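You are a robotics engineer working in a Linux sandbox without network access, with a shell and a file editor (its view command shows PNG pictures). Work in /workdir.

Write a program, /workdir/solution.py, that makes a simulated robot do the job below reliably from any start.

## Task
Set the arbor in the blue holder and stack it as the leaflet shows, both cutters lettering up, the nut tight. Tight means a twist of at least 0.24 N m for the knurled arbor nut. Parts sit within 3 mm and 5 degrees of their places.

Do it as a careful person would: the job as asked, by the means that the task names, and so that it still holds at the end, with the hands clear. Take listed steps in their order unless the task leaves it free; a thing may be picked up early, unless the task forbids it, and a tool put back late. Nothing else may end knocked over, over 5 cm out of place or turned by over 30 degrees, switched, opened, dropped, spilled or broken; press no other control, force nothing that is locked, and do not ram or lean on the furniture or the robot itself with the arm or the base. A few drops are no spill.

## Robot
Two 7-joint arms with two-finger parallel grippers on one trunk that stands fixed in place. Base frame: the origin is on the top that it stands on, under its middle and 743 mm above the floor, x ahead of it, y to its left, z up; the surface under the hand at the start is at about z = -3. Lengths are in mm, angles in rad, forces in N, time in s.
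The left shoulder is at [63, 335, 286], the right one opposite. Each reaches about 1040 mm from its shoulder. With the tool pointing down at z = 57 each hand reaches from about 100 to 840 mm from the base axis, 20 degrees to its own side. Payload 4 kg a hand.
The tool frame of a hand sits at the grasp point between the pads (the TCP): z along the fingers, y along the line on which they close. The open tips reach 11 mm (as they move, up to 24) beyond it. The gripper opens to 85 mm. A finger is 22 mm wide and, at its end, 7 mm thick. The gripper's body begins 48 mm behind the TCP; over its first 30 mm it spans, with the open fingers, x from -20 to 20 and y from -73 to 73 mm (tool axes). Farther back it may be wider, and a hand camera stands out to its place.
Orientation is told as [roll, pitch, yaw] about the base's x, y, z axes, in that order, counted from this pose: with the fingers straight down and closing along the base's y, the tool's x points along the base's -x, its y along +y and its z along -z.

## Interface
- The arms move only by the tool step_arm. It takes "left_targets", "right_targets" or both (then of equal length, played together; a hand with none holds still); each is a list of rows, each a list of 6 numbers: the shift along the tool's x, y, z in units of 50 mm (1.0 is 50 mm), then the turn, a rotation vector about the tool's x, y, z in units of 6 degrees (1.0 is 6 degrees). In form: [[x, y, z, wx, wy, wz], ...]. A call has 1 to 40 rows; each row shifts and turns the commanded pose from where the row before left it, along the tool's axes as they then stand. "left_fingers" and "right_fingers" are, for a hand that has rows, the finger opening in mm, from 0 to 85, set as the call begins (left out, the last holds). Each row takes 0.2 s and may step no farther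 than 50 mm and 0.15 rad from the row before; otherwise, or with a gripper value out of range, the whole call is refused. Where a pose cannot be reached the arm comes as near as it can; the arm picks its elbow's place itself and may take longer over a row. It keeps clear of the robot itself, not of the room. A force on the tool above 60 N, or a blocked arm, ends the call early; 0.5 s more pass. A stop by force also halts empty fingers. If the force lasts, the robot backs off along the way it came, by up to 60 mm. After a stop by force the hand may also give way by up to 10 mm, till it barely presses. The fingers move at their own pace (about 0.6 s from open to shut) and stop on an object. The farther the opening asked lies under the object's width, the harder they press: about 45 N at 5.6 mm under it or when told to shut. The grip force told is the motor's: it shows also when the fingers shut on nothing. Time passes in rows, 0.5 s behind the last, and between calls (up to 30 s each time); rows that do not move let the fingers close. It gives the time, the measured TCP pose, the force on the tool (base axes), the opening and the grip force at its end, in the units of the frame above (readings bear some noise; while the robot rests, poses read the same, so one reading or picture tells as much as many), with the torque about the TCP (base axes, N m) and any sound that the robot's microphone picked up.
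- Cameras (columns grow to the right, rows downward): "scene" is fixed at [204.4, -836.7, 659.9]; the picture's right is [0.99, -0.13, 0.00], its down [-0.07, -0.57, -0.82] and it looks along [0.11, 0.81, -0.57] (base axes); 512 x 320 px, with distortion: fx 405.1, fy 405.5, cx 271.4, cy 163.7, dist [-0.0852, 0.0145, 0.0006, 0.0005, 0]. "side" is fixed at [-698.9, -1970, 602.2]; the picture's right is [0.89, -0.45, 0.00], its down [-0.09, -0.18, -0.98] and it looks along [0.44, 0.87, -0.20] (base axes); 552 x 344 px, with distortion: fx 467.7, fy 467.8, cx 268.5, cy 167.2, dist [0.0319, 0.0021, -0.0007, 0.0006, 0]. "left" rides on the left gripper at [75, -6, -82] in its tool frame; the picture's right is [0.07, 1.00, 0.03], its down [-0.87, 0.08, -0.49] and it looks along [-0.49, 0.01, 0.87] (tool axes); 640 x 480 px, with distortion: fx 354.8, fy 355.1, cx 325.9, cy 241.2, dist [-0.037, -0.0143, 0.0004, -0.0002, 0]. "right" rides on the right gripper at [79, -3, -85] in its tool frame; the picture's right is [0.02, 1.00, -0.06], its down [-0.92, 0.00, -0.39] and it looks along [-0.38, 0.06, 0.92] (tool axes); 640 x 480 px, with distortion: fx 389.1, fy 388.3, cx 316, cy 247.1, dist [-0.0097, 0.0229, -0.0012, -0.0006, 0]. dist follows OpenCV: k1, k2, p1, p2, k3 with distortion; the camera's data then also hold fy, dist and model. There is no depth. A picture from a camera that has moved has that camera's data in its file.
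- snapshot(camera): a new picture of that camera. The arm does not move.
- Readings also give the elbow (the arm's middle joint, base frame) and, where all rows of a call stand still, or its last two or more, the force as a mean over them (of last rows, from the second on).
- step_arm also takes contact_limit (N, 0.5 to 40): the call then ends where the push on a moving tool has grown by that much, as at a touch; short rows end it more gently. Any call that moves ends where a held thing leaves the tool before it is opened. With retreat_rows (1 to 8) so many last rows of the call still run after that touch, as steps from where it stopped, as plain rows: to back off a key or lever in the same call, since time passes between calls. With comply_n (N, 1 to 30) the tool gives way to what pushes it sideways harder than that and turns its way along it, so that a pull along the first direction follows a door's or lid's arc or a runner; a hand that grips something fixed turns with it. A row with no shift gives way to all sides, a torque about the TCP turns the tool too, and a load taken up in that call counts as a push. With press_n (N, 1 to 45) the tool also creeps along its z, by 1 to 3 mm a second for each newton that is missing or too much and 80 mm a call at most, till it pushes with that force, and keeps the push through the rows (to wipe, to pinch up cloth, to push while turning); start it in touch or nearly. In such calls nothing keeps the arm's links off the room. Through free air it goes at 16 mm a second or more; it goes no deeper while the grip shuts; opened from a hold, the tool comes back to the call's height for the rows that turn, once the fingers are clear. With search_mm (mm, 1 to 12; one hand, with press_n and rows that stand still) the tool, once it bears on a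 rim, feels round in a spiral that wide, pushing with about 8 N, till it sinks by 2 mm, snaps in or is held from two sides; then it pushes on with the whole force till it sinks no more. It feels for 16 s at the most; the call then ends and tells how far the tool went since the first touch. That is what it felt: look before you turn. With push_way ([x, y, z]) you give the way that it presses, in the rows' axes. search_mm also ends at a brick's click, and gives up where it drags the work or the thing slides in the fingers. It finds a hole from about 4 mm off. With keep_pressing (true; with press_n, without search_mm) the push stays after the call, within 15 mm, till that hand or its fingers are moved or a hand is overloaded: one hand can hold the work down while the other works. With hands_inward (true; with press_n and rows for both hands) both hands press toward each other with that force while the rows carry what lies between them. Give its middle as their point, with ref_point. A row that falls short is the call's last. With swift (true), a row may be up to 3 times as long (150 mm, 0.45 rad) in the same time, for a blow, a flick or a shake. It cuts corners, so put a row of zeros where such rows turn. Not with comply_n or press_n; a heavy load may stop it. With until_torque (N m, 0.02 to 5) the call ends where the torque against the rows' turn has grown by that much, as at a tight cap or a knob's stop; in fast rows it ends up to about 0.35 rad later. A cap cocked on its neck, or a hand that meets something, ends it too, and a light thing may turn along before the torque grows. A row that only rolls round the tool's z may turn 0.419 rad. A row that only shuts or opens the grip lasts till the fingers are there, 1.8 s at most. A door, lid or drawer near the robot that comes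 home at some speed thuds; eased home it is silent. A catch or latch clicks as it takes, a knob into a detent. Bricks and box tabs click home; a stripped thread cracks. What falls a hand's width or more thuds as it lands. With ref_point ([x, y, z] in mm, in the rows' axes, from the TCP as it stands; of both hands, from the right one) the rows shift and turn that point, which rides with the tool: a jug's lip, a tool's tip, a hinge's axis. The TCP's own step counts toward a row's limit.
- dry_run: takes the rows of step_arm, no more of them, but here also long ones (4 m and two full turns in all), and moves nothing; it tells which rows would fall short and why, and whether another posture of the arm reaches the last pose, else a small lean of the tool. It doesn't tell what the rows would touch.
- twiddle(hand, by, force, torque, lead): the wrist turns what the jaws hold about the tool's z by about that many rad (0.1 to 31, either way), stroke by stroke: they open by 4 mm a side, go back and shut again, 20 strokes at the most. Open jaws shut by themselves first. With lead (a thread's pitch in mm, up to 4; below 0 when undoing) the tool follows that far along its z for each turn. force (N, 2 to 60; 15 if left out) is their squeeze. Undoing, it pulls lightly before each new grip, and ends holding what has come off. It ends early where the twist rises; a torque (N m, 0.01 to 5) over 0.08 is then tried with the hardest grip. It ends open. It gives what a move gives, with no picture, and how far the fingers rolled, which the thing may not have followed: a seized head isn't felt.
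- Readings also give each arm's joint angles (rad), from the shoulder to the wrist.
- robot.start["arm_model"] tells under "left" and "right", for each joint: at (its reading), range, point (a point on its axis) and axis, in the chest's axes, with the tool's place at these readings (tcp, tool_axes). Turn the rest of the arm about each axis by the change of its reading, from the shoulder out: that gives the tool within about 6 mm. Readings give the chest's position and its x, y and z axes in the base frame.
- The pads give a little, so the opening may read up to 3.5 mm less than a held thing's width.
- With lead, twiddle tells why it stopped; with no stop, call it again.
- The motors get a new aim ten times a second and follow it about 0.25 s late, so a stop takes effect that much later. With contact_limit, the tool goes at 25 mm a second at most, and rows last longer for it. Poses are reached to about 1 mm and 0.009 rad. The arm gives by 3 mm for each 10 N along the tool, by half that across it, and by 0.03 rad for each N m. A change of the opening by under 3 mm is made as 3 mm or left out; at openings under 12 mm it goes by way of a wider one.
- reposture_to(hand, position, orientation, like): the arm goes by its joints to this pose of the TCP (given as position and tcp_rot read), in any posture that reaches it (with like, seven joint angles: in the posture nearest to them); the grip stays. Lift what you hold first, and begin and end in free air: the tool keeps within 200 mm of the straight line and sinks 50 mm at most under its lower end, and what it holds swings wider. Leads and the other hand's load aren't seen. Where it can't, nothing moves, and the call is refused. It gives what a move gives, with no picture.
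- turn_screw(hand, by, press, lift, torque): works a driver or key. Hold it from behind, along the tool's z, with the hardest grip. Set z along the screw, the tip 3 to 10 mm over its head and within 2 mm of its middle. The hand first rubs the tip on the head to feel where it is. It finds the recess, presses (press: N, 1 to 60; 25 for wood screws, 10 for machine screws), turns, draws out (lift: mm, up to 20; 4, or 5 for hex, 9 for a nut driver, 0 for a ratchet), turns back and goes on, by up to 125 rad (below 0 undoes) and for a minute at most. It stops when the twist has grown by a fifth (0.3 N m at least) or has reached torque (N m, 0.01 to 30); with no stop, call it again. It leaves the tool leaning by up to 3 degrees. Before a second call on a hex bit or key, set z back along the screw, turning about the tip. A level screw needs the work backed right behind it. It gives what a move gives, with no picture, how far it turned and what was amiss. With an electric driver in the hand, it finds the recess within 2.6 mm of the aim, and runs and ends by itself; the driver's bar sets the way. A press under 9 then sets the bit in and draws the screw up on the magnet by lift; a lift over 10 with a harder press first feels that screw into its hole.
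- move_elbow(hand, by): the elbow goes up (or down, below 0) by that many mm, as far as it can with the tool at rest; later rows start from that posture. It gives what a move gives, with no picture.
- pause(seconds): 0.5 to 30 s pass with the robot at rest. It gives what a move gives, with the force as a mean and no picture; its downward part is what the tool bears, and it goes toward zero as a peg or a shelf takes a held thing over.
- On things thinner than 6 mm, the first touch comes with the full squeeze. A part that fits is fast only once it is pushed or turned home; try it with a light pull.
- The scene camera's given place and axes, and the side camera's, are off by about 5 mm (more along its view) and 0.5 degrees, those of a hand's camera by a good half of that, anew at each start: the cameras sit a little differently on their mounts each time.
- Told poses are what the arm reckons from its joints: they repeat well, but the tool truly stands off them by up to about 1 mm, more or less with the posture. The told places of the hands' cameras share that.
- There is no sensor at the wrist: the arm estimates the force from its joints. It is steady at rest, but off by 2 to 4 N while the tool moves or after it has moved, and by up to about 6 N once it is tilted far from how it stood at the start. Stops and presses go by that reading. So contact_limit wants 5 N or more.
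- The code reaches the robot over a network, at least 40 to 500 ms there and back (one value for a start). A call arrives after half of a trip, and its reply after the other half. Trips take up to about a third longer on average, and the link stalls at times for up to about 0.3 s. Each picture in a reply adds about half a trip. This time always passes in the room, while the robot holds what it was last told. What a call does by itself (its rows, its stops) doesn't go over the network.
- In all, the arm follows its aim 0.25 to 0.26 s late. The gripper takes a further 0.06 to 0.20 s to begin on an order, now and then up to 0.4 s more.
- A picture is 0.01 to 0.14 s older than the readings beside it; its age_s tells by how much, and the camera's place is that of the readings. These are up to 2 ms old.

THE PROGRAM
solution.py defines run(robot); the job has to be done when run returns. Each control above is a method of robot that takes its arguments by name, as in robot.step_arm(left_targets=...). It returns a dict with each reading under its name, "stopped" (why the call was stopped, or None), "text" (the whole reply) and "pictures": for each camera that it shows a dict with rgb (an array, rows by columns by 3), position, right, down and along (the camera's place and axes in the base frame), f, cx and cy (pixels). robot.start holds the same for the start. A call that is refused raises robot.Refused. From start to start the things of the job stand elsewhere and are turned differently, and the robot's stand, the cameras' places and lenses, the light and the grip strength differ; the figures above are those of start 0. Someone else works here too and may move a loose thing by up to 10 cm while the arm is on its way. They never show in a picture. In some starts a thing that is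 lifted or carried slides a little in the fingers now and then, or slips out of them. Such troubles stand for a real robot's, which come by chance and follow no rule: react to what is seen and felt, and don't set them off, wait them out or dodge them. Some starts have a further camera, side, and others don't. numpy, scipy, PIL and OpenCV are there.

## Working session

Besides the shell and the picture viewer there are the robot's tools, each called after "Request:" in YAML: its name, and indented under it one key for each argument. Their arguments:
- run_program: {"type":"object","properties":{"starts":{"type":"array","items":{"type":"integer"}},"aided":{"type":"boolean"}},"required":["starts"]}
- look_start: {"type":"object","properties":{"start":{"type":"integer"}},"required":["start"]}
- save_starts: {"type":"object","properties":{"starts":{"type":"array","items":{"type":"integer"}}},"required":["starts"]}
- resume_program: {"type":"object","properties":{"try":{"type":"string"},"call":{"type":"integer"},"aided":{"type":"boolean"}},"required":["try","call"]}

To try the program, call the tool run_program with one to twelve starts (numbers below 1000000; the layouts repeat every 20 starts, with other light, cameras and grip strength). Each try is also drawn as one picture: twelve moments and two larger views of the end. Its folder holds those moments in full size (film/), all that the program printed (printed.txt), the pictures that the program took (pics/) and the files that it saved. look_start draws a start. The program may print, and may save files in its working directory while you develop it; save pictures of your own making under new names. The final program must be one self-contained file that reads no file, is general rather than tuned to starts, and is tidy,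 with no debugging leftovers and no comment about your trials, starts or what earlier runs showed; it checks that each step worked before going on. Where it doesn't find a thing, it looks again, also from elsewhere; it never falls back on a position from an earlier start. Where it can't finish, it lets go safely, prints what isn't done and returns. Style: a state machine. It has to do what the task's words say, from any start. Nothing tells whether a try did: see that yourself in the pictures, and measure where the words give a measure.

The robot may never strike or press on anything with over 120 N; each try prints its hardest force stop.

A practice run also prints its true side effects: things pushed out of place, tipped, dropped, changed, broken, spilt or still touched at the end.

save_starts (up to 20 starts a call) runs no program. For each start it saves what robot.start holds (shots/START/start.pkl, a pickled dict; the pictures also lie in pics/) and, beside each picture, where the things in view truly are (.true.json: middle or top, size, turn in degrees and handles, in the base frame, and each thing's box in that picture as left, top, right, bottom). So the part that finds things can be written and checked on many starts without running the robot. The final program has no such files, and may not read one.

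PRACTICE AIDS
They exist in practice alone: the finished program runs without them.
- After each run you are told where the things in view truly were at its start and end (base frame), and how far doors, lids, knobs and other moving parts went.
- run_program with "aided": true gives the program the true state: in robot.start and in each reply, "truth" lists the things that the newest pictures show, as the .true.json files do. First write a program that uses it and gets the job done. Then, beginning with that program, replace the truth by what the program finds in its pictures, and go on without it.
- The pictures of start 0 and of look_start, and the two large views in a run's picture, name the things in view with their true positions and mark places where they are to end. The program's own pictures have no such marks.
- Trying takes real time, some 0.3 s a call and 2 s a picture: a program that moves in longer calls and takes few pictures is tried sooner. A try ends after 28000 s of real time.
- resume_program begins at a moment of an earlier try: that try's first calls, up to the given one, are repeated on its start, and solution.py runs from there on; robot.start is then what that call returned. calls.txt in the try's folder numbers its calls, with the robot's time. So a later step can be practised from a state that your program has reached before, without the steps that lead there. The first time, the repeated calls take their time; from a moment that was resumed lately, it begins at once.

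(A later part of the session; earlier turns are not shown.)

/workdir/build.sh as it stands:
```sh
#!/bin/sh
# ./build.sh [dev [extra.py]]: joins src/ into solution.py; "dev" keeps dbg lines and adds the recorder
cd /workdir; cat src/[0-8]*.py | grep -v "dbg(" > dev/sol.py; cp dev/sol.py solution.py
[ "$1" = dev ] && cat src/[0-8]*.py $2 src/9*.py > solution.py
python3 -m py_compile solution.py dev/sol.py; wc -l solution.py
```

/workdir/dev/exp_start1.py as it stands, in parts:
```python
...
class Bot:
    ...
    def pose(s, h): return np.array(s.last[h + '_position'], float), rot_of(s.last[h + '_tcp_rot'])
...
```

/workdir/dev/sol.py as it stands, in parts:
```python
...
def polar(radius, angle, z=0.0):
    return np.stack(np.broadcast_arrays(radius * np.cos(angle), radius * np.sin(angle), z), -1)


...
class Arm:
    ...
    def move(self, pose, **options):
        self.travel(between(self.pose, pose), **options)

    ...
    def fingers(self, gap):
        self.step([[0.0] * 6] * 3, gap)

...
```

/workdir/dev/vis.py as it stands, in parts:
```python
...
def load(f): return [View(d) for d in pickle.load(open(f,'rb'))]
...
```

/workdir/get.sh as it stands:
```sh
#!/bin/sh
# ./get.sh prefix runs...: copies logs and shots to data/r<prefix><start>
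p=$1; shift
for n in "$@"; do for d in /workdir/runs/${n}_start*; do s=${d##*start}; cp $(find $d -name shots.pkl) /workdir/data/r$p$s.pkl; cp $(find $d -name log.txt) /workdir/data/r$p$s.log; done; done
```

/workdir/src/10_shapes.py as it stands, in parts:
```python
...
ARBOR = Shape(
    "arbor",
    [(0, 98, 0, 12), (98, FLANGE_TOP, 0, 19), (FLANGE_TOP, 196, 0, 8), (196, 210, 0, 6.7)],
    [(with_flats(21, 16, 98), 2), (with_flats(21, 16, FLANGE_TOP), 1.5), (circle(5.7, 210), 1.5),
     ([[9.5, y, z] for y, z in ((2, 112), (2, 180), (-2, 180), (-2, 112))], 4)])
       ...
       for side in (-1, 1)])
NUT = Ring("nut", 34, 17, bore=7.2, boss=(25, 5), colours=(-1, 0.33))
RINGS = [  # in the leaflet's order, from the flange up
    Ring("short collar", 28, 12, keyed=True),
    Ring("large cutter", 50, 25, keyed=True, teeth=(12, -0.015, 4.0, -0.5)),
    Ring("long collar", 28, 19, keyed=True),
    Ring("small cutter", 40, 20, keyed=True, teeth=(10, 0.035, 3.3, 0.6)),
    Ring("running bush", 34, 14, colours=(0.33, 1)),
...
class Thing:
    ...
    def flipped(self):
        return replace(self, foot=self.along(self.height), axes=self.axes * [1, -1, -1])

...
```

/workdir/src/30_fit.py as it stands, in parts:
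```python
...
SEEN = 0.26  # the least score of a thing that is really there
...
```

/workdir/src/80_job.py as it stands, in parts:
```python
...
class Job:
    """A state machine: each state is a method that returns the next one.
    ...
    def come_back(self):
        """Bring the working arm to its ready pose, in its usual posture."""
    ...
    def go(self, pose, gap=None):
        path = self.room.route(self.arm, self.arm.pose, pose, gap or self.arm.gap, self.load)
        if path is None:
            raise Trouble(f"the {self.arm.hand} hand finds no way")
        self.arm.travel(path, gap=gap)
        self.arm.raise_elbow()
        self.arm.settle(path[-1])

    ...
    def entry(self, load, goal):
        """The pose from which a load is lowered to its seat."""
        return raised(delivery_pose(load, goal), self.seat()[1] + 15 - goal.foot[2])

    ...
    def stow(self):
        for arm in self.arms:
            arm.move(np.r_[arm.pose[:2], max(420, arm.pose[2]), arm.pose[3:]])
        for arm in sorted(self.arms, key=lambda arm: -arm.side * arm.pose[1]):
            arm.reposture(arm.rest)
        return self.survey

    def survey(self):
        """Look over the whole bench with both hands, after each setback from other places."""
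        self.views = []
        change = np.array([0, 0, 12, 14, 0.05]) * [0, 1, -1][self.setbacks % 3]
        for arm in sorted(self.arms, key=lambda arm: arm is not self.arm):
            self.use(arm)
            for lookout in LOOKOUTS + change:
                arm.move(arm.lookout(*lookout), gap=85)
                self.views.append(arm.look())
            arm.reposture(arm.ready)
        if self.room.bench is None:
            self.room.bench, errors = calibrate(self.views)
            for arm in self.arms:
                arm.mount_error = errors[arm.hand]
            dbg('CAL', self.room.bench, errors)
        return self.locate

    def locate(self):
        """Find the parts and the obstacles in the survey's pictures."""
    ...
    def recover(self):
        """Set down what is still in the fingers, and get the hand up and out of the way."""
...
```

View /workdir/tmp/m1.png

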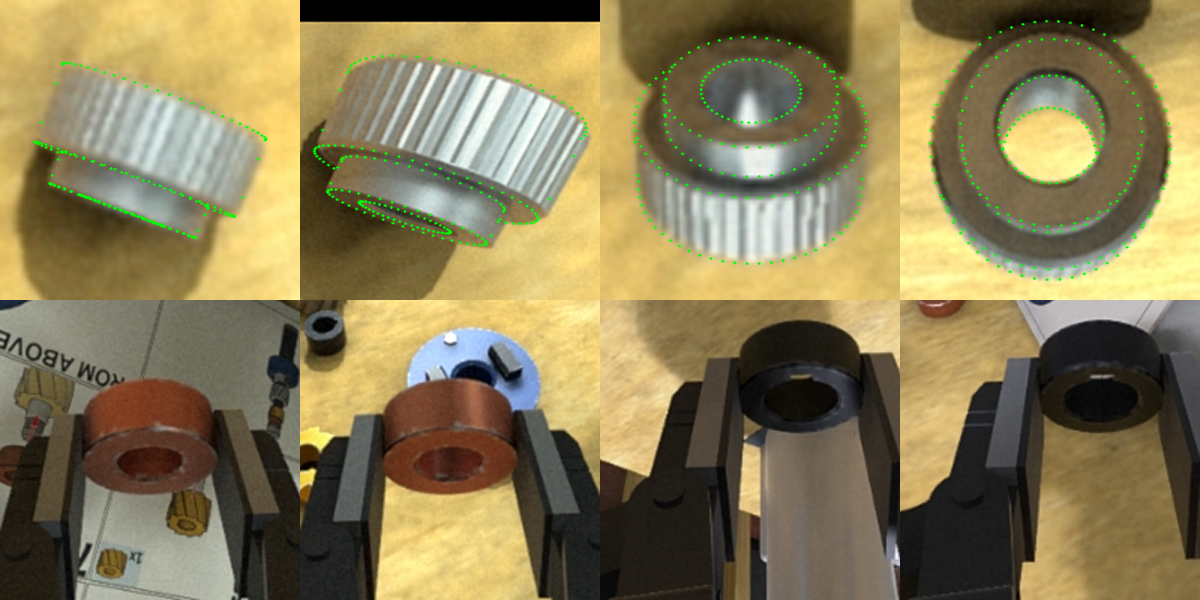

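```bash
cd /workdir && sed -i 's/boss=(25, 5)/boss=(26, 6)/' src/10_shapes.py && sed -i 's/\[0, 0, 12, 14, 0.05\]/[0, 0, 15, 10, 0.05]/' src/80_job.py && cat > dev/expB.py <<'E'

def run(robot):
    j = Job(robot); j.stow(); j.survey(); j.locate()
    seed = int(abs(robot.start['left_position'][0]) * 10); rnd = np.random.default_rng(seed); mode = MODES.get(seed, 1); print('mode', mode)
    def upto(sh, stop):
        j.todo = [sh] + [r for r in RINGS if r is not sh]; st = j.choose; j.setbacks %= 7
        while st.__name__ not in stop: st = st()
        return st
    def guarded(f):
        try: f()
        except (Trouble, robot.Refused) as e:
            print(j.todo[0].name, e)
            try:
                st = j.recover()
                if st.__name__ == 'park': st()
            except Trouble as e: print('rec', e)
    def drop(sh):
        upto(sh, ('carry', 'park')); a = j.arm
        if mode == 2:
            j.go(j.entry(j.load, j.grip.goal) + np.r_[polar(sh.radius + rnd.uniform(5, 35), rnd.uniform(0, 7)), 0, 0]); a.fingers(70)
        else:
            p = a.pose.copy(); p[4] = 0.45 if p[4] < 0.2 else 0; p[2] -= 55 * (sh is ARBOR)
            if sh is ARBOR: p[4] = a.pose[4] + rnd.choice([-.17, .17])
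            a.move(p); a.fingers(70)
        j.load = None
    if mode == 0:
        global SEEN; SEEN = 0.15
        for sh in RINGS[1:4]:
            sh.reversible = False
            j.things[sh] = j.things[sh].flipped(); guarded(lambda: upto(sh, ('park',))())
        j.come_back(); j.survey()
        for sh in RINGS[1:4]: guarded(lambda: upto(sh, ('park',))())
    else:
        if mode == 2: guarded(lambda: upto(ARBOR, ('inspect',))())
        for sh in RINGS + [ARBOR] * (mode == 1): guarded(lambda: drop(sh))
    j.come_back(); j.survey()
E
python3 - <<'E'
import pickle
M={int(abs(pickle.load(open(f'/workdir/shots/{s}/start.pkl','rb'))['left_position'][0])*10):m for s,m in {27:0,28:0,29:1,31:1,32:1,35:1,36:2,37:2,38:2,39:1}.items()}
open('/workdir/dev/expB.py','a').write(f'MODES = {M}\n');print(M)
E
./build.sh dev dev/expB.py
```

```text
{4566: 0, 5217: 0, 4553: 1, 4850: 1, 4545: 1, 4946: 1, 4273: 2, 4656: 2, 5431: 2, 5771: 1}
1351 solution.py
```

Request:
run_program:
  starts: [27,28,29,31,32,35,36,37,38,39]
  aided: true

```text
start 27: the program ran to its end; ended at 224 s after 117 calls; force stops 0; side effects: none; picture: runs/020_start27/film.png
truly, at the start (base frame, mm): stub arbor middle [218.0, 12.0, 96.0], turned 55.0 degrees; short collar middle [417.0, -29.0, -3.0], turned 179.0 degrees; large slab cutter middle [457.0, -115.0, 3.0], turned 67.0 degrees; long collar middle [217.0, 145.0, 0.0], turned -100.0 degrees; small slab cutter middle [307.0, -109.0, 1.0], turned -153.0 degrees; running bush middle [331.0, -182.0, -2.0], turned 28.0 degrees; knurled arbor nut middle [178.0, -186.0, -1.0], turned -143.0 degrees; arbor block middle [363.0, 148.0, 18.0], turned -89.0 degrees; leaflet middle [652.0, -20.0, 117.0], turned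 -96.0 degrees; micrometer case middle [607.0, -435.0, 6.0], turned -136.0 degrees
truly, at the end (base frame, mm): stub arbor middle [218.0, 12.0, 96.0], turned 55.0 degrees; short collar middle [417.0, -29.0, -3.0], turned 179.0 degrees; large slab cutter middle [496.0, -151.0, 3.0], turned 66.0 degrees; long collar middle [512.0, 241.0, 5.0], turned -108.0 degrees; small slab cutter middle [307.0, -109.0, 1.0], turned -153.0 degrees; running bush middle [331.0, -182.0, -2.0], turned 28.0 degrees; knurled arbor nut middle [178.0, -186.0, -1.0], turned -143.0 degrees; arbor block middle [363.0, 148.0, 18.0], turned -89.0 degrees; anti-seize paste tin middle [693.0, 398.0, 22.0], turned -145.0 degrees; leaflet middle [652.0, -20.0, 117.0], turned -96.0 degrees
mode 0
large cutter the large cutter is not where it was
long collar the spot on the bench is not free
rec the right hand did not arrive: out of reach
small cutter the right hand did not arrive: out of reach
rec the right hand did not arrive: out of reach
^^^^^^
  File "solution.py", line 615, in travel
    raise Trouble(f"the {self.hand} hand did not arrive: {stopped or 'out of reach'}")
<run_path>.Trouble: the right hand did not arrive: out of reach

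real 761 pics 30

start 28: the program ran to its end; ended at 710 s after 203 calls; force stops 0; side effects: none; picture: runs/020_start28/film.png
truly, at the start (base frame, mm): stub arbor middle [354.0, -2.0, 104.0], turned -67.0 degrees; short collar middle [254.0, 35.0, 5.0], turned -30.0 degrees; large slab cutter middle [84.0, -90.0, 12.0], turned 20.0 degrees; long collar middle [461.0, 290.0, 9.0], turned 51.0 degrees; small slab cutter middle [185.0, 114.0, 9.0], turned 32.0 degrees; running bush middle [255.0, -61.0, 6.0], turned -9.0 degrees; knurled arbor nut middle [322.0, 413.0, 8.0], turned 85.0 degrees; leaflet middle [509.0, -89.0, 134.0], turned -135.0 degrees; arbor block middle [451.0, 188.0, 26.0], turned -134.0 degrees
truly, at the end (base frame, mm): stub arbor middle [469.0, 54.0, 24.0], turned 133.0 degrees; short collar middle [496.0, 78.0, 24.0], turned 133.0 degrees; large slab cutter middle [482.0, 65.0, 24.0], turned 133.0 degrees; long collar middle [507.0, 89.0, 24.0], turned 133.0 degrees; small slab cutter middle [521.0, 102.0, 24.0], turned 133.0 degrees; running bush middle [533.0, 114.0, 24.0], turned 134.0 degrees; knurled arbor nut middle [544.0, 125.0, 24.0], turned 133.0 degrees
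mode 0
^^^^
  File "solution.py", line 1287, in upto
    while st.__name__ not in stop: st = st()
          ^^^^^^^^^^^
AttributeError: 'NoneType' object has no attribute '__name__'. Did you mean: '__ne__'?

real 1430 pics 51

start 29: the program ran to its end; ended at 458 s after 202 calls; force stops 0; side effects: arbor cutter small was dropped, not set down; arbor bush was dropped, not set down; arbor cutter big was dropped, not set down; arbor nut was dropped, not set down; picture: runs/020_start29/film.png
truly, at the start (base frame, mm): stub arbor middle [110.0, 34.0, 97.0], turned -153.0 degrees; short collar middle [358.0, -66.0, -2.0], turned 45.0 degrees; large slab cutter middle [217.0, -251.0, 4.0], turned -149.0 degrees; long collar middle [338.0, 98.0, 1.0], turned 156.0 degrees; small slab cutter middle [210.0, 18.0, 2.0], turned 13.0 degrees; running bush middle [361.0, 289.0, -1.0], turned -121.0 degrees; knurled arbor nut middle [187.0, -116.0, 0.0], turned -160.0 degrees; arbor block middle [420.0, 163.0, 37.0], turned 52.0 degrees; leaflet middle [591.0, -127.0, 120.0], turned -102.0 degrees; micrometer case middle [529.0, -535.0, 31.0], turned -77.0 degrees
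truly, at the end (base frame, mm): stub arbor middle [130.0, -91.0, 8.0], turned -34.0 degrees; short collar middle [355.0, -143.0, -2.0], turned 8.0 degrees; large slab cutter middle [174.0, -375.0, 4.0], turned 104.0 degrees; long collar middle [321.0, 92.0, 1.0], turned 155.0 degrees; small slab cutter middle [294.0, 136.0, 2.0], turned -85.0 degrees; running bush middle [316.0, 228.0, -1.0], turned -107.0 degrees; knurled arbor nut middle [229.0, -188.0, 0.0], turned -157.0 degrees; arbor block middle [420.0, 163.0, 37.0], turned 52.0 degrees; leaflet middle [591.0, -127.0, 120.0], turned -102.0 degrees
mode 1
long collar the left hand has lost what it held
real 971 pics 61

start 31: the program did not end by itself; ended at 115 s after 52 calls; force stops 0; side effects: none; picture: runs/020_start31/film.png
truly, at the start (base frame, mm): stub arbor middle [113.0, 107.0, 103.0], turned -65.0 degrees; short collar middle [183.0, 282.0, 4.0], turned -46.0 degrees; large slab cutter middle [429.0, -220.0, 10.0], turned -102.0 degrees; long collar middle [329.0, 112.0, 7.0], turned 124.0 degrees; small slab cutter middle [282.0, 154.0, 8.0], turned 67.0 degrees; running bush middle [409.0, 178.0, 5.0], turned 85.0 degrees; knurled arbor nut middle [365.0, -113.0, 6.0], turned -62.0 degrees; arbor block middle [412.0, 272.0, 25.0], turned -68.0 degrees; leaflet middle [646.0, 118.0, 140.0], turned -80.0 degrees; anti-seize paste tin middle [638.0, 547.0, 27.0], turned -125.0 degrees; micrometer case middle [677.0, -322.0, 12.0], turned -96.0 degrees
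truly, at the end (base frame, mm): stub arbor middle [113.0, 107.0, 103.0], turned -65.0 degrees; short collar middle [183.0, 282.0, 4.0], turned -46.0 degrees; large slab cutter middle [429.0, -220.0, 10.0], turned -102.0 degrees; long collar middle [329.0, 112.0, 7.0], turned 124.0 degrees; small slab cutter middle [282.0, 154.0, 8.0], turned 67.0 degrees; running bush middle [409.0, 178.0, 5.0], turned 85.0 degrees; knurled arbor nut middle [365.0, -113.0, 6.0], turned -62.0 degrees; leaflet middle [646.0, 118.0, 140.0], turned -80.0 degrees

start 32: the program ran to its end; ended at 419 s after 202 calls; force stops 0; side effects: arbor nut was dropped, not set down; arbor bush was dropped, not set down; arbor cutter big was dropped, not set down; arbor collar long was dropped, not set down; arbor cutter small was dropped, not set down; picture: runs/020_start32/film.png
truly, at the start (base frame, mm): stub arbor middle [361.0, 9.0, 101.0], turned -19.0 degrees; short collar middle [242.0, -128.0, 2.0], turned 124.0 degrees; large slab cutter middle [413.0, 75.0, 9.0], turned 87.0 degrees; long collar middle [263.0, 99.0, 6.0], turned 10.0 degrees; small slab cutter middle [173.0, -45.0, 6.0], turned -171.0 degrees; running bush middle [403.0, -74.0, 3.0], turned -77.0 degrees; knurled arbor nut middle [446.0, 153.0, 5.0], turned -88.0 degrees; arbor block middle [414.0, 307.0, 23.0], turned -140.0 degrees; leaflet middle [611.0, -17.0, 139.0], turned -103.0 degrees; anti-seize paste tin middle [716.0, 399.0, 29.0], turned -78.0 degrees
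truly, at the end (base frame, mm): 
mode 1
real 938 pics 61

start 35: the program ran to its end; ended at 438 s after 202 calls; force stops 0; side effects: arbor is still touched; arbor bush was dropped, not set down; arbor cutter small was dropped, not set down; arbor collar long was dropped, not set down; arbor nut was dropped, not set down; picture: runs/020_start35/film.png
truly, at the start (base frame, mm): stub arbor middle [174.0, -12.0, 104.0], turned -176.0 degrees; short collar middle [471.0, 88.0, 5.0], turned 54.0 degrees; large slab cutter middle [355.0, -179.0, 11.0], turned 91.0 degrees; long collar middle [474.0, 168.0, 8.0], turned 39.0 degrees; small slab cutter middle [307.0, 173.0, 9.0], turned 160.0 degrees; running bush middle [466.0, -105.0, 6.0], turned 42.0 degrees; knurled arbor nut middle [278.0, 102.0, 7.0], turned -74.0 degrees; leaflet middle [644.0, 99.0, 133.0], turned -91.0 degrees; arbor block middle [372.0, 281.0, 26.0], turned -134.0 degrees; anti-seize paste tin middle [696.0, 519.0, 32.0], turned -126.0 degrees
truly, at the end (base frame, mm): stub arbor middle [108.0, 1.0, 58.0], turned -168.0 degrees; short collar middle [532.0, -57.0, 12.0], turned 117.0 degrees; large slab cutter middle [375.0, -114.0, 11.0], turned 99.0 degrees; long collar middle [380.0, 148.0, 8.0], turned -150.0 degrees; small slab cutter middle [148.0, 208.0, 9.0], turned -4.0 degrees; running bush middle [394.0, -41.0, 6.0], turned 31.0 degrees; knurled arbor nut middle [214.0, 165.0, 7.0], turned -175.0 degrees; arbor block middle [372.0, 281.0, 26.0], turned -134.0 degrees; leaflet middle [644.0, 99.0, 133.0], turned -91.0 degrees
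mode 1
large cutter the large cutter is not where it was
real 937 pics 62

start 36: the program ran to its end; ended at 488 s after 208 calls; force stops 0; side effects: arbor collar short on the floor; arbor was dropped, not set down; arbor collar long was dropped, not set down; arbor nut was dropped, not set down; arbor cutter big was dropped, not set down; picture: runs/020_start36/film.png
truly, at the start (base frame, mm): stub arbor middle [411.0, -20.0, 97.0], turned -48.0 degrees; short collar middle [159.0, -164.0, -2.0], turned -85.0 degrees; large slab cutter middle [369.0, 292.0, 4.0], turned 166.0 degrees; long collar middle [219.0, 27.0, 1.0], turned -25.0 degrees; small slab cutter middle [319.0, -166.0, 2.0], turned 147.0 degrees; running bush middle [351.0, 96.0, -1.0], turned 69.0 degrees; knurled arbor nut middle [217.0, -109.0, 0.0], turned -108.0 degrees; arbor block middle [470.0, 172.0, 19.0], turned -165.0 degrees; leaflet middle [567.0, -117.0, 120.0], turned -128.0 degrees; anti-seize paste tin middle [800.0, 103.0, 21.0], turned -174.0 degrees
truly, at the end (base frame, mm): stub arbor middle [291.0, 33.0, 35.0], turned 110.0 degrees; short collar middle [-3534.0, 2852.0, -742.0], turned 162.0 degrees; large slab cutter middle [305.0, 300.0, 17.0], turned 119.0 degrees; long collar middle [434.0, 158.0, 1.0], turned -44.0 degrees; small slab cutter middle [320.0, -168.0, 2.0], turned 141.0 degrees; running bush middle [382.0, 105.0, -1.0], turned 73.0 degrees; knurled arbor nut middle [584.0, 64.0, 7.0], turned 55.0 degrees; leaflet middle [567.0, -118.0, 120.0], turned -128.0 degrees; arbor block middle [507.0, 188.0, 19.0], turned -148.0 degrees
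mode 2
small cutter the left hand has lost what it held
running bush the running bush is not where it was
real 984 pics 61

start 37: the program ran to its end; ended at 249 s after 105 calls; force stops 0; side effects: arbor cutter big is still touched; picture: runs/020_start37/film.png
truly, at the start (base frame, mm): stub arbor middle [180.0, 244.0, 99.0], turned -80.0 degrees; short collar middle [170.0, 151.0, 0.0], turned 105.0 degrees; large slab cutter middle [109.0, 231.0, 7.0], turned 123.0 degrees; long collar middle [284.0, 246.0, 4.0], turned 21.0 degrees; small slab cutter middle [203.0, -206.0, 4.0], turned 12.0 degrees; running bush middle [248.0, 183.0, 1.0], turned 174.0 degrees; knurled arbor nut middle [285.0, 26.0, 3.0], turned -97.0 degrees; arbor block middle [416.0, 361.0, 21.0], turned -47.0 degrees; leaflet middle [590.0, 263.0, 126.0], turned -103.0 degrees; anti-seize paste tin middle [660.0, 547.0, 24.0], turned -72.0 degrees
truly, at the end (base frame, mm): stub arbor middle [323.0, 142.0, 27.0], turned -91.0 degrees; short collar middle [120.0, 275.0, 0.0], turned -73.0 degrees; large slab cutter middle [109.0, 231.0, 161.0], turned 123.0 degrees; long collar middle [284.0, 246.0, 4.0], turned 21.0 degrees; small slab cutter middle [203.0, -206.0, 4.0], turned 12.0 degrees; running bush middle [248.0, 183.0, 1.0], turned 174.0 degrees; knurled arbor nut middle [285.0, 26.0, 3.0], turned -97.0 degrees; arbor block middle [416.0, 361.0, 21.0], turned -47.0 degrees
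mode 2
           ~~~~~~~~~~~~~^^^^^^^^^^^^
  File "solution.py", line 878, in delivery_pose
    axes = goal.axes @ load.axes.T
           ^^^^^^^^^
AttributeError: 'NoneType' object has no attribute 'axes'

real 766 pics 32

start 38: the program ran to its end; ended at 2 s after 1 calls; force stops 0; side effects: none; picture: runs/020_start38/film.png
truly, at the start (base frame, mm): stub arbor middle [264.0, 90.0, 97.0], turned 110.0 degrees; short collar middle [135.0, 15.0, -2.0], turned 21.0 degrees; large slab cutter middle [261.0, -250.0, 5.0], turned 142.0 degrees; long collar middle [184.0, -58.0, 2.0], turned -173.0 degrees; small slab cutter middle [308.0, -113.0, 2.0], turned 43.0 degrees; running bush middle [67.0, 221.0, -1.0], turned -14.0 degrees; knurled arbor nut middle [140.0, -223.0, 1.0], turned -13.0 degrees; micrometer case middle [441.0, -465.0, 31.0], turned -161.0 degrees; leaflet middle [517.0, -62.0, 123.0], turned -106.0 degrees
truly, at the end (base frame, mm): stub arbor middle [264.0, 90.0, 97.0], turned 110.0 degrees; short collar middle [135.0, 15.0, -2.0], turned 21.0 degrees; large slab cutter middle [261.0, -250.0, 5.0], turned 142.0 degrees; long collar middle [184.0, -58.0, 2.0], turned -173.0 degrees; small slab cutter middle [308.0, -113.0, 2.0], turned 43.0 degrees; running bush middle [67.0, 221.0, -1.0], turned -14.0 degrees; knurled arbor nut middle [140.0, -223.0, 1.0], turned -13.0 degrees; micrometer case middle [441.0, -465.0, 31.0], turned -161.0 degrees; leaflet middle [517.0, -62.0, 123.0], turned -106.0 degrees
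^^^^^^^
  File "solution.py", line 615, in travel
    raise Trouble(f"the {self.hand} hand did not arrive: {stopped or 'out of reach'}")
<run_path>.Trouble: the left hand did not arrive: out of reach

real 1 pics 0

start 39: the program ran to its end; ended at 475 s after 204 calls; force stops 0; side effects: arbor collar long on the floor; arbor cutter big was dropped, not set down; arbor cutter small was dropped, not set down; arbor collar long was dropped, not set down; arbor nut was dropped, not set down; picture: runs/020_start39/film.png
truly, at the start (base frame, mm): stub arbor middle [276.0, 265.0, 103.0], turned -111.0 degrees; short collar middle [298.0, -159.0, 4.0], turned 136.0 degrees; large slab cutter middle [407.0, -42.0, 11.0], turned 68.0 degrees; long collar middle [404.0, 345.0, 8.0], turned -62.0 degrees; small slab cutter middle [200.0, -53.0, 8.0], turned 94.0 degrees; running bush middle [371.0, -169.0, 5.0], turned -161.0 degrees; knurled arbor nut middle [257.0, 29.0, 7.0], turned -44.0 degrees; anti-seize paste tin middle [715.0, 409.0, 30.0], turned -157.0 degrees; arbor block middle [395.0, 223.0, 43.0], turned -72.0 degrees; leaflet middle [645.0, 111.0, 142.0], turned -93.0 degrees; micrometer case middle [584.0, -403.0, 14.0], turned -71.0 degrees
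truly, at the end (base frame, mm): 
mode 1
running bush the left hand has lost what it held
real 958 pics 61
```

```bash
cd /workdir && ./get.sh b 020; ls runs/020_start31; cat runs/020_start31/printed.txt; tail -3 runs/020_start31/calls.txt | cut -c1-200; tail -3 data/rb31.log | cut -c1-150; cat data/rb38.log | head -5 | cut -c1-250;  grep -A60 "STATE park long" data/rb27.log | sed -E 's/lean.* q /q /' | cut -c1-170 | head -42; free -g; nproc
```

```text
calls.txt
film
film.png
log.txt
pics
printed.txt
solution.py
50 106.5 s step_arm
51 106.8 s snapshot
52 114.8 s reposture_to
   t114.8 r [309.4 -50.1 329.8] [0.802, -0.005] lean -0.002 g 85.1 F [-0.5  0.6  1.2] T [ 0.03 -0.19 -0.1 ] q [ 0.83  0.16 -0.02  1.61  0.    1.38 -0.
CAL -3.427170196705043 {'left': array([ 1.44, -1.02, -6.8 ,  0.  ,  0.  ,  0.  ]), 'right': array([-0.5 ,  0.88,  3.51,  0.  , -0.  ,  0.  ])}
STATE locate arbor
   t0.0 l [543.1 -18.7 327.8] [-3.142, 0.0] lean 0.000 g 85.1 F [0. 0. 0.] T [0. 0. 0.] q [0.62 0.74 0.   0.7  0.   1.7  2.52]  
   t0.0 r [ 484.2 -455.1  284.4] [-3.142, -0.002] lean 0.000 g 85.1 F [0. 0. 0.] T [0. 0. 0.] q [ 0.32  0.43  0.91  1.54 -0.34  1.34 -2.52]  
STATE stow arbor
   t1.5 l [542.3 -17.9 401.8] [-3.142, -0.003] lean -0.002 g 85.1 F [0.9 1.6 1.2] T [-0.19  0.16 -0.12] q [0.62 0.85 0.   0.23 0.   2.06 2.52]  
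TROUBLE the left hand did not arrive: out of reach
STATE park long collar
   shot 28
LOAD [ 0.66  0.14 -0.27] [-0.52 -0.22 -2.02] 0.61 0.61 
   t190.0 r [492.5 246.9 181.6] [-0.353, 1.175] q [ 1.53  1.32  0.74  0.69  0.47  1.34 -1.76]  
   t191.8 r [492.5 247.  181.7] [-0.351, 1.175] q [ 1.45  1.28  0.42  0.68  0.78  1.41 -1.86]  
   t193.3 r [491.7 246.4 180.6] [-0.353, 1.171] q [ 1.45  1.28  0.42  0.68  0.78  1.41 -1.85]  
   t194.7 r [491.3 246.7 181.4] [-0.344, 1.175] q [ 1.45  1.27  0.42  0.7   0.79  1.39 -1.87]  
   shot 29
LOAD [-1.62  0.04  0.91] [-0.41 -2.29 -3.82] 0.43 0.55 SLID
   t203.4 r [493.1 249.7  36.9] [-0.368, 1.216] q [ 1.43  1.58  0.44  0.47  0.75  1.43 -1.99] stopped in row 33 (right hand): the force on the tool changed by as much as 
PARK [ 1.84  2.64 24.18]
TROUBLE the spot on the bench is not free
STATE recover long collar
   t204.8 r [493.1 249.6  36.9] [-0.368, 1.216] q [ 1.43  1.58  0.44  0.47  0.75  1.43 -1.99]  
   t206.7 r [492.9 249.6  36.6] [-0.368, 1.216] q [ 1.43  1.58  0.44  0.47  0.75  1.43 -1.99]  
   t209.0 r [493.4 249.8 181.6] [-0.368, 1.214] q [ 1.45  1.32  0.46  0.61  0.77  1.45 -1.85]  
dry every row is in reach
   t212.0 r [492.9 248.5 250.4] [-0.369, 0.497] q [ 1.13  1.22  0.15  0.04  0.36  1.8  -1.36]  
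TROUBLE the right hand did not arrive: out of reach
STATE choose small cutter
dry right hand would fall short: row 1 (row 1: joint 4 at its end (1 is at the shoulder); short by 2.0 mm and 0.052 rad; another posture of the arm reaches the last pose)
dry right hand would fall short: row 1 (row 1: joint 4 at its end (1 is at the shoulder); short by 2.0 mm and 0.052 rad; another posture of the arm reaches the last pose)
dry right hand would fall short: row 1 (row 1: joint 4 at its end (1 is at the shoulder); short by 2.0 mm and 0.052 rad; another posture of the arm reaches the last pose)
dry right hand would fall short: row 1 (row 1: joint 4 at its end (1 is at the shoulder); short by 2.0 mm and 0.052 rad; another posture of the arm reaches the last pose)
dry right hand would fall short: row 1 (row 1: joint 4 at its end (1 is at the shoulder); short by 2.0 mm and 0.052 rad; another posture of the arm reaches the last pose)
dry right hand would fall short: row 1 (row 1: joint 4 at its end (1 is at the shoulder); short by 2.0 mm and 0.052 rad; another posture of the arm reaches the last pose)
dry right hand would fall short: row 1 (row 1: joint 4 at its end (1 is at the shoulder); short by 2.0 mm and 0.052 rad; another posture of the arm reaches the last pose)
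dry right hand would fall short: row 1 (row 1: joint 4 at its end (1 is at the shoulder); short by 2.0 mm and 0.052 rad; another posture of the arm reaches the last pose)
dry right hand would fall short: row 1 (row 1: joint 4 at its end (1 is at the shoulder); short by 8.0 mm and 0.07 rad; another posture of the arm reaches the last pose)
   t217.7 r [492.4 246.8 259.6] [-0.366, 0.498] q [ 1.13  1.22  0.16  0.02  0.36  1.82 -1.35]  
TROUBLE the right hand did not arrive: out of reach
STATE recover small cutter
   t219.3 r [492.4 246.8 259.6] [-0.366, 0.498] q [ 1.13  1.22  0.16  0.02  0.36  1.82 -1.35]  
dry right hand would fall short: row 1 (row 1: joint 4 at its end (1 is at the shoulder); short by 5.0 mm and 0.07 rad; another posture of the arm reaches the last pose)
   t221.3 r [491.8 245.7 266.9] [-0.357, 0.497] q [ 1.13  1.21  0.16  0.02  0.36  1.82 -1.33]  
TROUBLE the right hand did not arrive: out of reach
dry right hand would fall short: row 1 (row 1: joint 4 at its end (1 is at the shoulder); short by 2.0 mm and 0.07 rad; another posture of the arm reaches the last pose)
   t223.5 r [490.6 243.9 276.5] [-0.355, 0.501] q [ 1.14  1.19  0.2   0.04  0.32  1.82 -1.33]  
Traceback (most recent call last):
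  File "solution.py", line 1349, in run
    try: _run0(robot)
         ~~~~~^^^^^^^
Mem:               3           0           3           0           0           3
Swap:              0           0           0
2cp: missing destination file operand after '/workdir/data/rb31.pkl'
Try 'cp --help' for more information.
```

```bash
cd /workdir && grep -E "t(194.7|203.4|204.8|209.0) " data/rb27.log | cut -c1-170; for s in 27 28 29 32 35 36 37 39; do echo "== $s"; grep -E "^(TROUBLE|FIT|PARK|SET|TWIST)|SLID|via the" data/rb$s.log | cut -c1-110; done; for s in 28 29 32 35 36 37 39; do grep -B1 "left the tool" data/rb$s.log | sed -E 's/lean.* g /g /; s/ F .*stopped//' | cut -c1-90; done
```

```text
   t194.7 r [491.3 246.7 181.4] [-0.344, 1.175] lean -0.002 g 27.6 F [-0.8  2.3  2. ] T [-0.22  0.28 -0.4 ] q [ 1.45  1.27  0.42  0.7   0.79  1.39 -1.87]  
   t203.4 r [493.1 249.7  36.9] [-0.368, 1.216] lean -0.008 g 0.0 F [-0.5  3.5  2.6] T [-0.22  0.16 -0.65] q [ 1.43  1.58  0.44  0.47  0.75  1.43 -1.99] stopped in row 33
   t204.8 r [493.1 249.6  36.9] [-0.368, 1.216] lean -0.008 g 0.0 F [-0.5  3.4  2.6] T [-0.21  0.15 -0.62] q [ 1.43  1.58  0.44  0.47  0.75  1.43 -1.99]  
   t209.0 r [493.4 249.8 181.6] [-0.368, 1.214] lean 0.001 g 54.5 F [-1.6  3.   2.6] T [-0.13  0.2  -0.57] q [ 1.45  1.32  0.46  0.61  0.77  1.45 -1.85]  
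== 27
GRIP right 64 [ 457.27 -109.08   22.53    1.58   -0.4 ] 76.0 via the bench
TROUBLE the large cutter is not where it was
GRIP right 63 [220.32 150.95  19.63   1.15  -0.4 ] 54.0 via the bench
GRIP right 63 [220.26 151.28  19.63   1.18  -0.4 ] 54.0 via the bench
LOAD [-1.62  0.04  0.91] [-0.41 -2.29 -3.82] 0.43 0.55 SLID
PARK [ 1.84  2.64 24.18]
TROUBLE the spot on the bench is not free
TROUBLE the right hand did not arrive: out of reach
TROUBLE the right hand did not arrive: out of reach
TROUBLE the right hand did not arrive: out of reach
== 28
GRIP left 64 [ 85.28 -95.08  31.33   5.17  -0.4 ] 76.0 via the bench
FIT 10 27.0 [ 0.23  0.82 28.6 ] 0
SET [1.18 0.52 0.  ] 0.3 0.34
LOAD [ 2.25  0.13 -2.63] [-0.47 -2.62  1.36] 0.33 0.5 SLID
FIT 10 7.5 [0.59 0.5  8.16] 0
SET [ 0.48 -0.24  0.  ] 2.3 0.27
FIT 10 0.0 [0.3  0.18 0.2 ] 0
SET [0.34 0.2  0.  ] -1.1 0.29
FIT 10 0.0 [ 0.21  0.64 -0.3 ] 0
SET [-0.12  0.35  0.  ] 0.2 0.36
FIT 10 0.0 [0.69 0.78 0.  ] 0
SET [0.03 0.25 0.  ] 2.5 0.36
FIT 10 0.0 [ 0.97 -0.2   8.3 ] 0
TWIST None 2.3 8.3
TWIST None 5.4 8.3
TWIST None 8.4 8.3
TWIST None 9.7 8.3
TWIST None 9.6 8.3
TWIST the grip shut on nothing 12.0 8.3
SET [ 2.5  -0.63  0.  ] 0.9 -0.02
== 29
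TROUBLE the left hand has lost what it held
== 32
== 35
TROUBLE the large cutter is not where it was
== 36
FIT 10 0 [-0.76 -0.04 -8.2 ] 0
SET [1.4  1.98 0.  ] 1.9 0.01
TROUBLE the left hand has lost what it held
TROUBLE the running bush is not where it was
== 37
FIT 10 0 [ 0.11  0.69 -7.2 ] 0
SET [-1.75  1.83 -0.  ] -2.3 0.01
GRIP right 27 [111.8  229.69  23.44   5.92  -0.3 ] 76.0 via the bench
== 39
TROUBLE the left hand has lost what it held
BASE [-1.8   0.32  1.75] [ 0.   -2.12  3.41] 0.58
   t217.7 l [337.3  97.7 165. ] [-2.751, -0.002] g 0.0 in row 5 (left hand): the held thin
BASE [-0.31  0.59 -0.14] [-0.25 -0.8   0.31] 0.51
   t312.3 l [ 318.4 -165.7  132. ] [-1.409, 0.004] g 0.0 in row 4 (left hand): the held th
BASE [-1.71  0.36  2.3 ] [ 0.77 -2.29 -0.01] 0.49
   t296.6 l [ 370.5 -169.4  182.1] [-1.282, 0.0] g 0.0 in row 5 (left hand): the held thin
```

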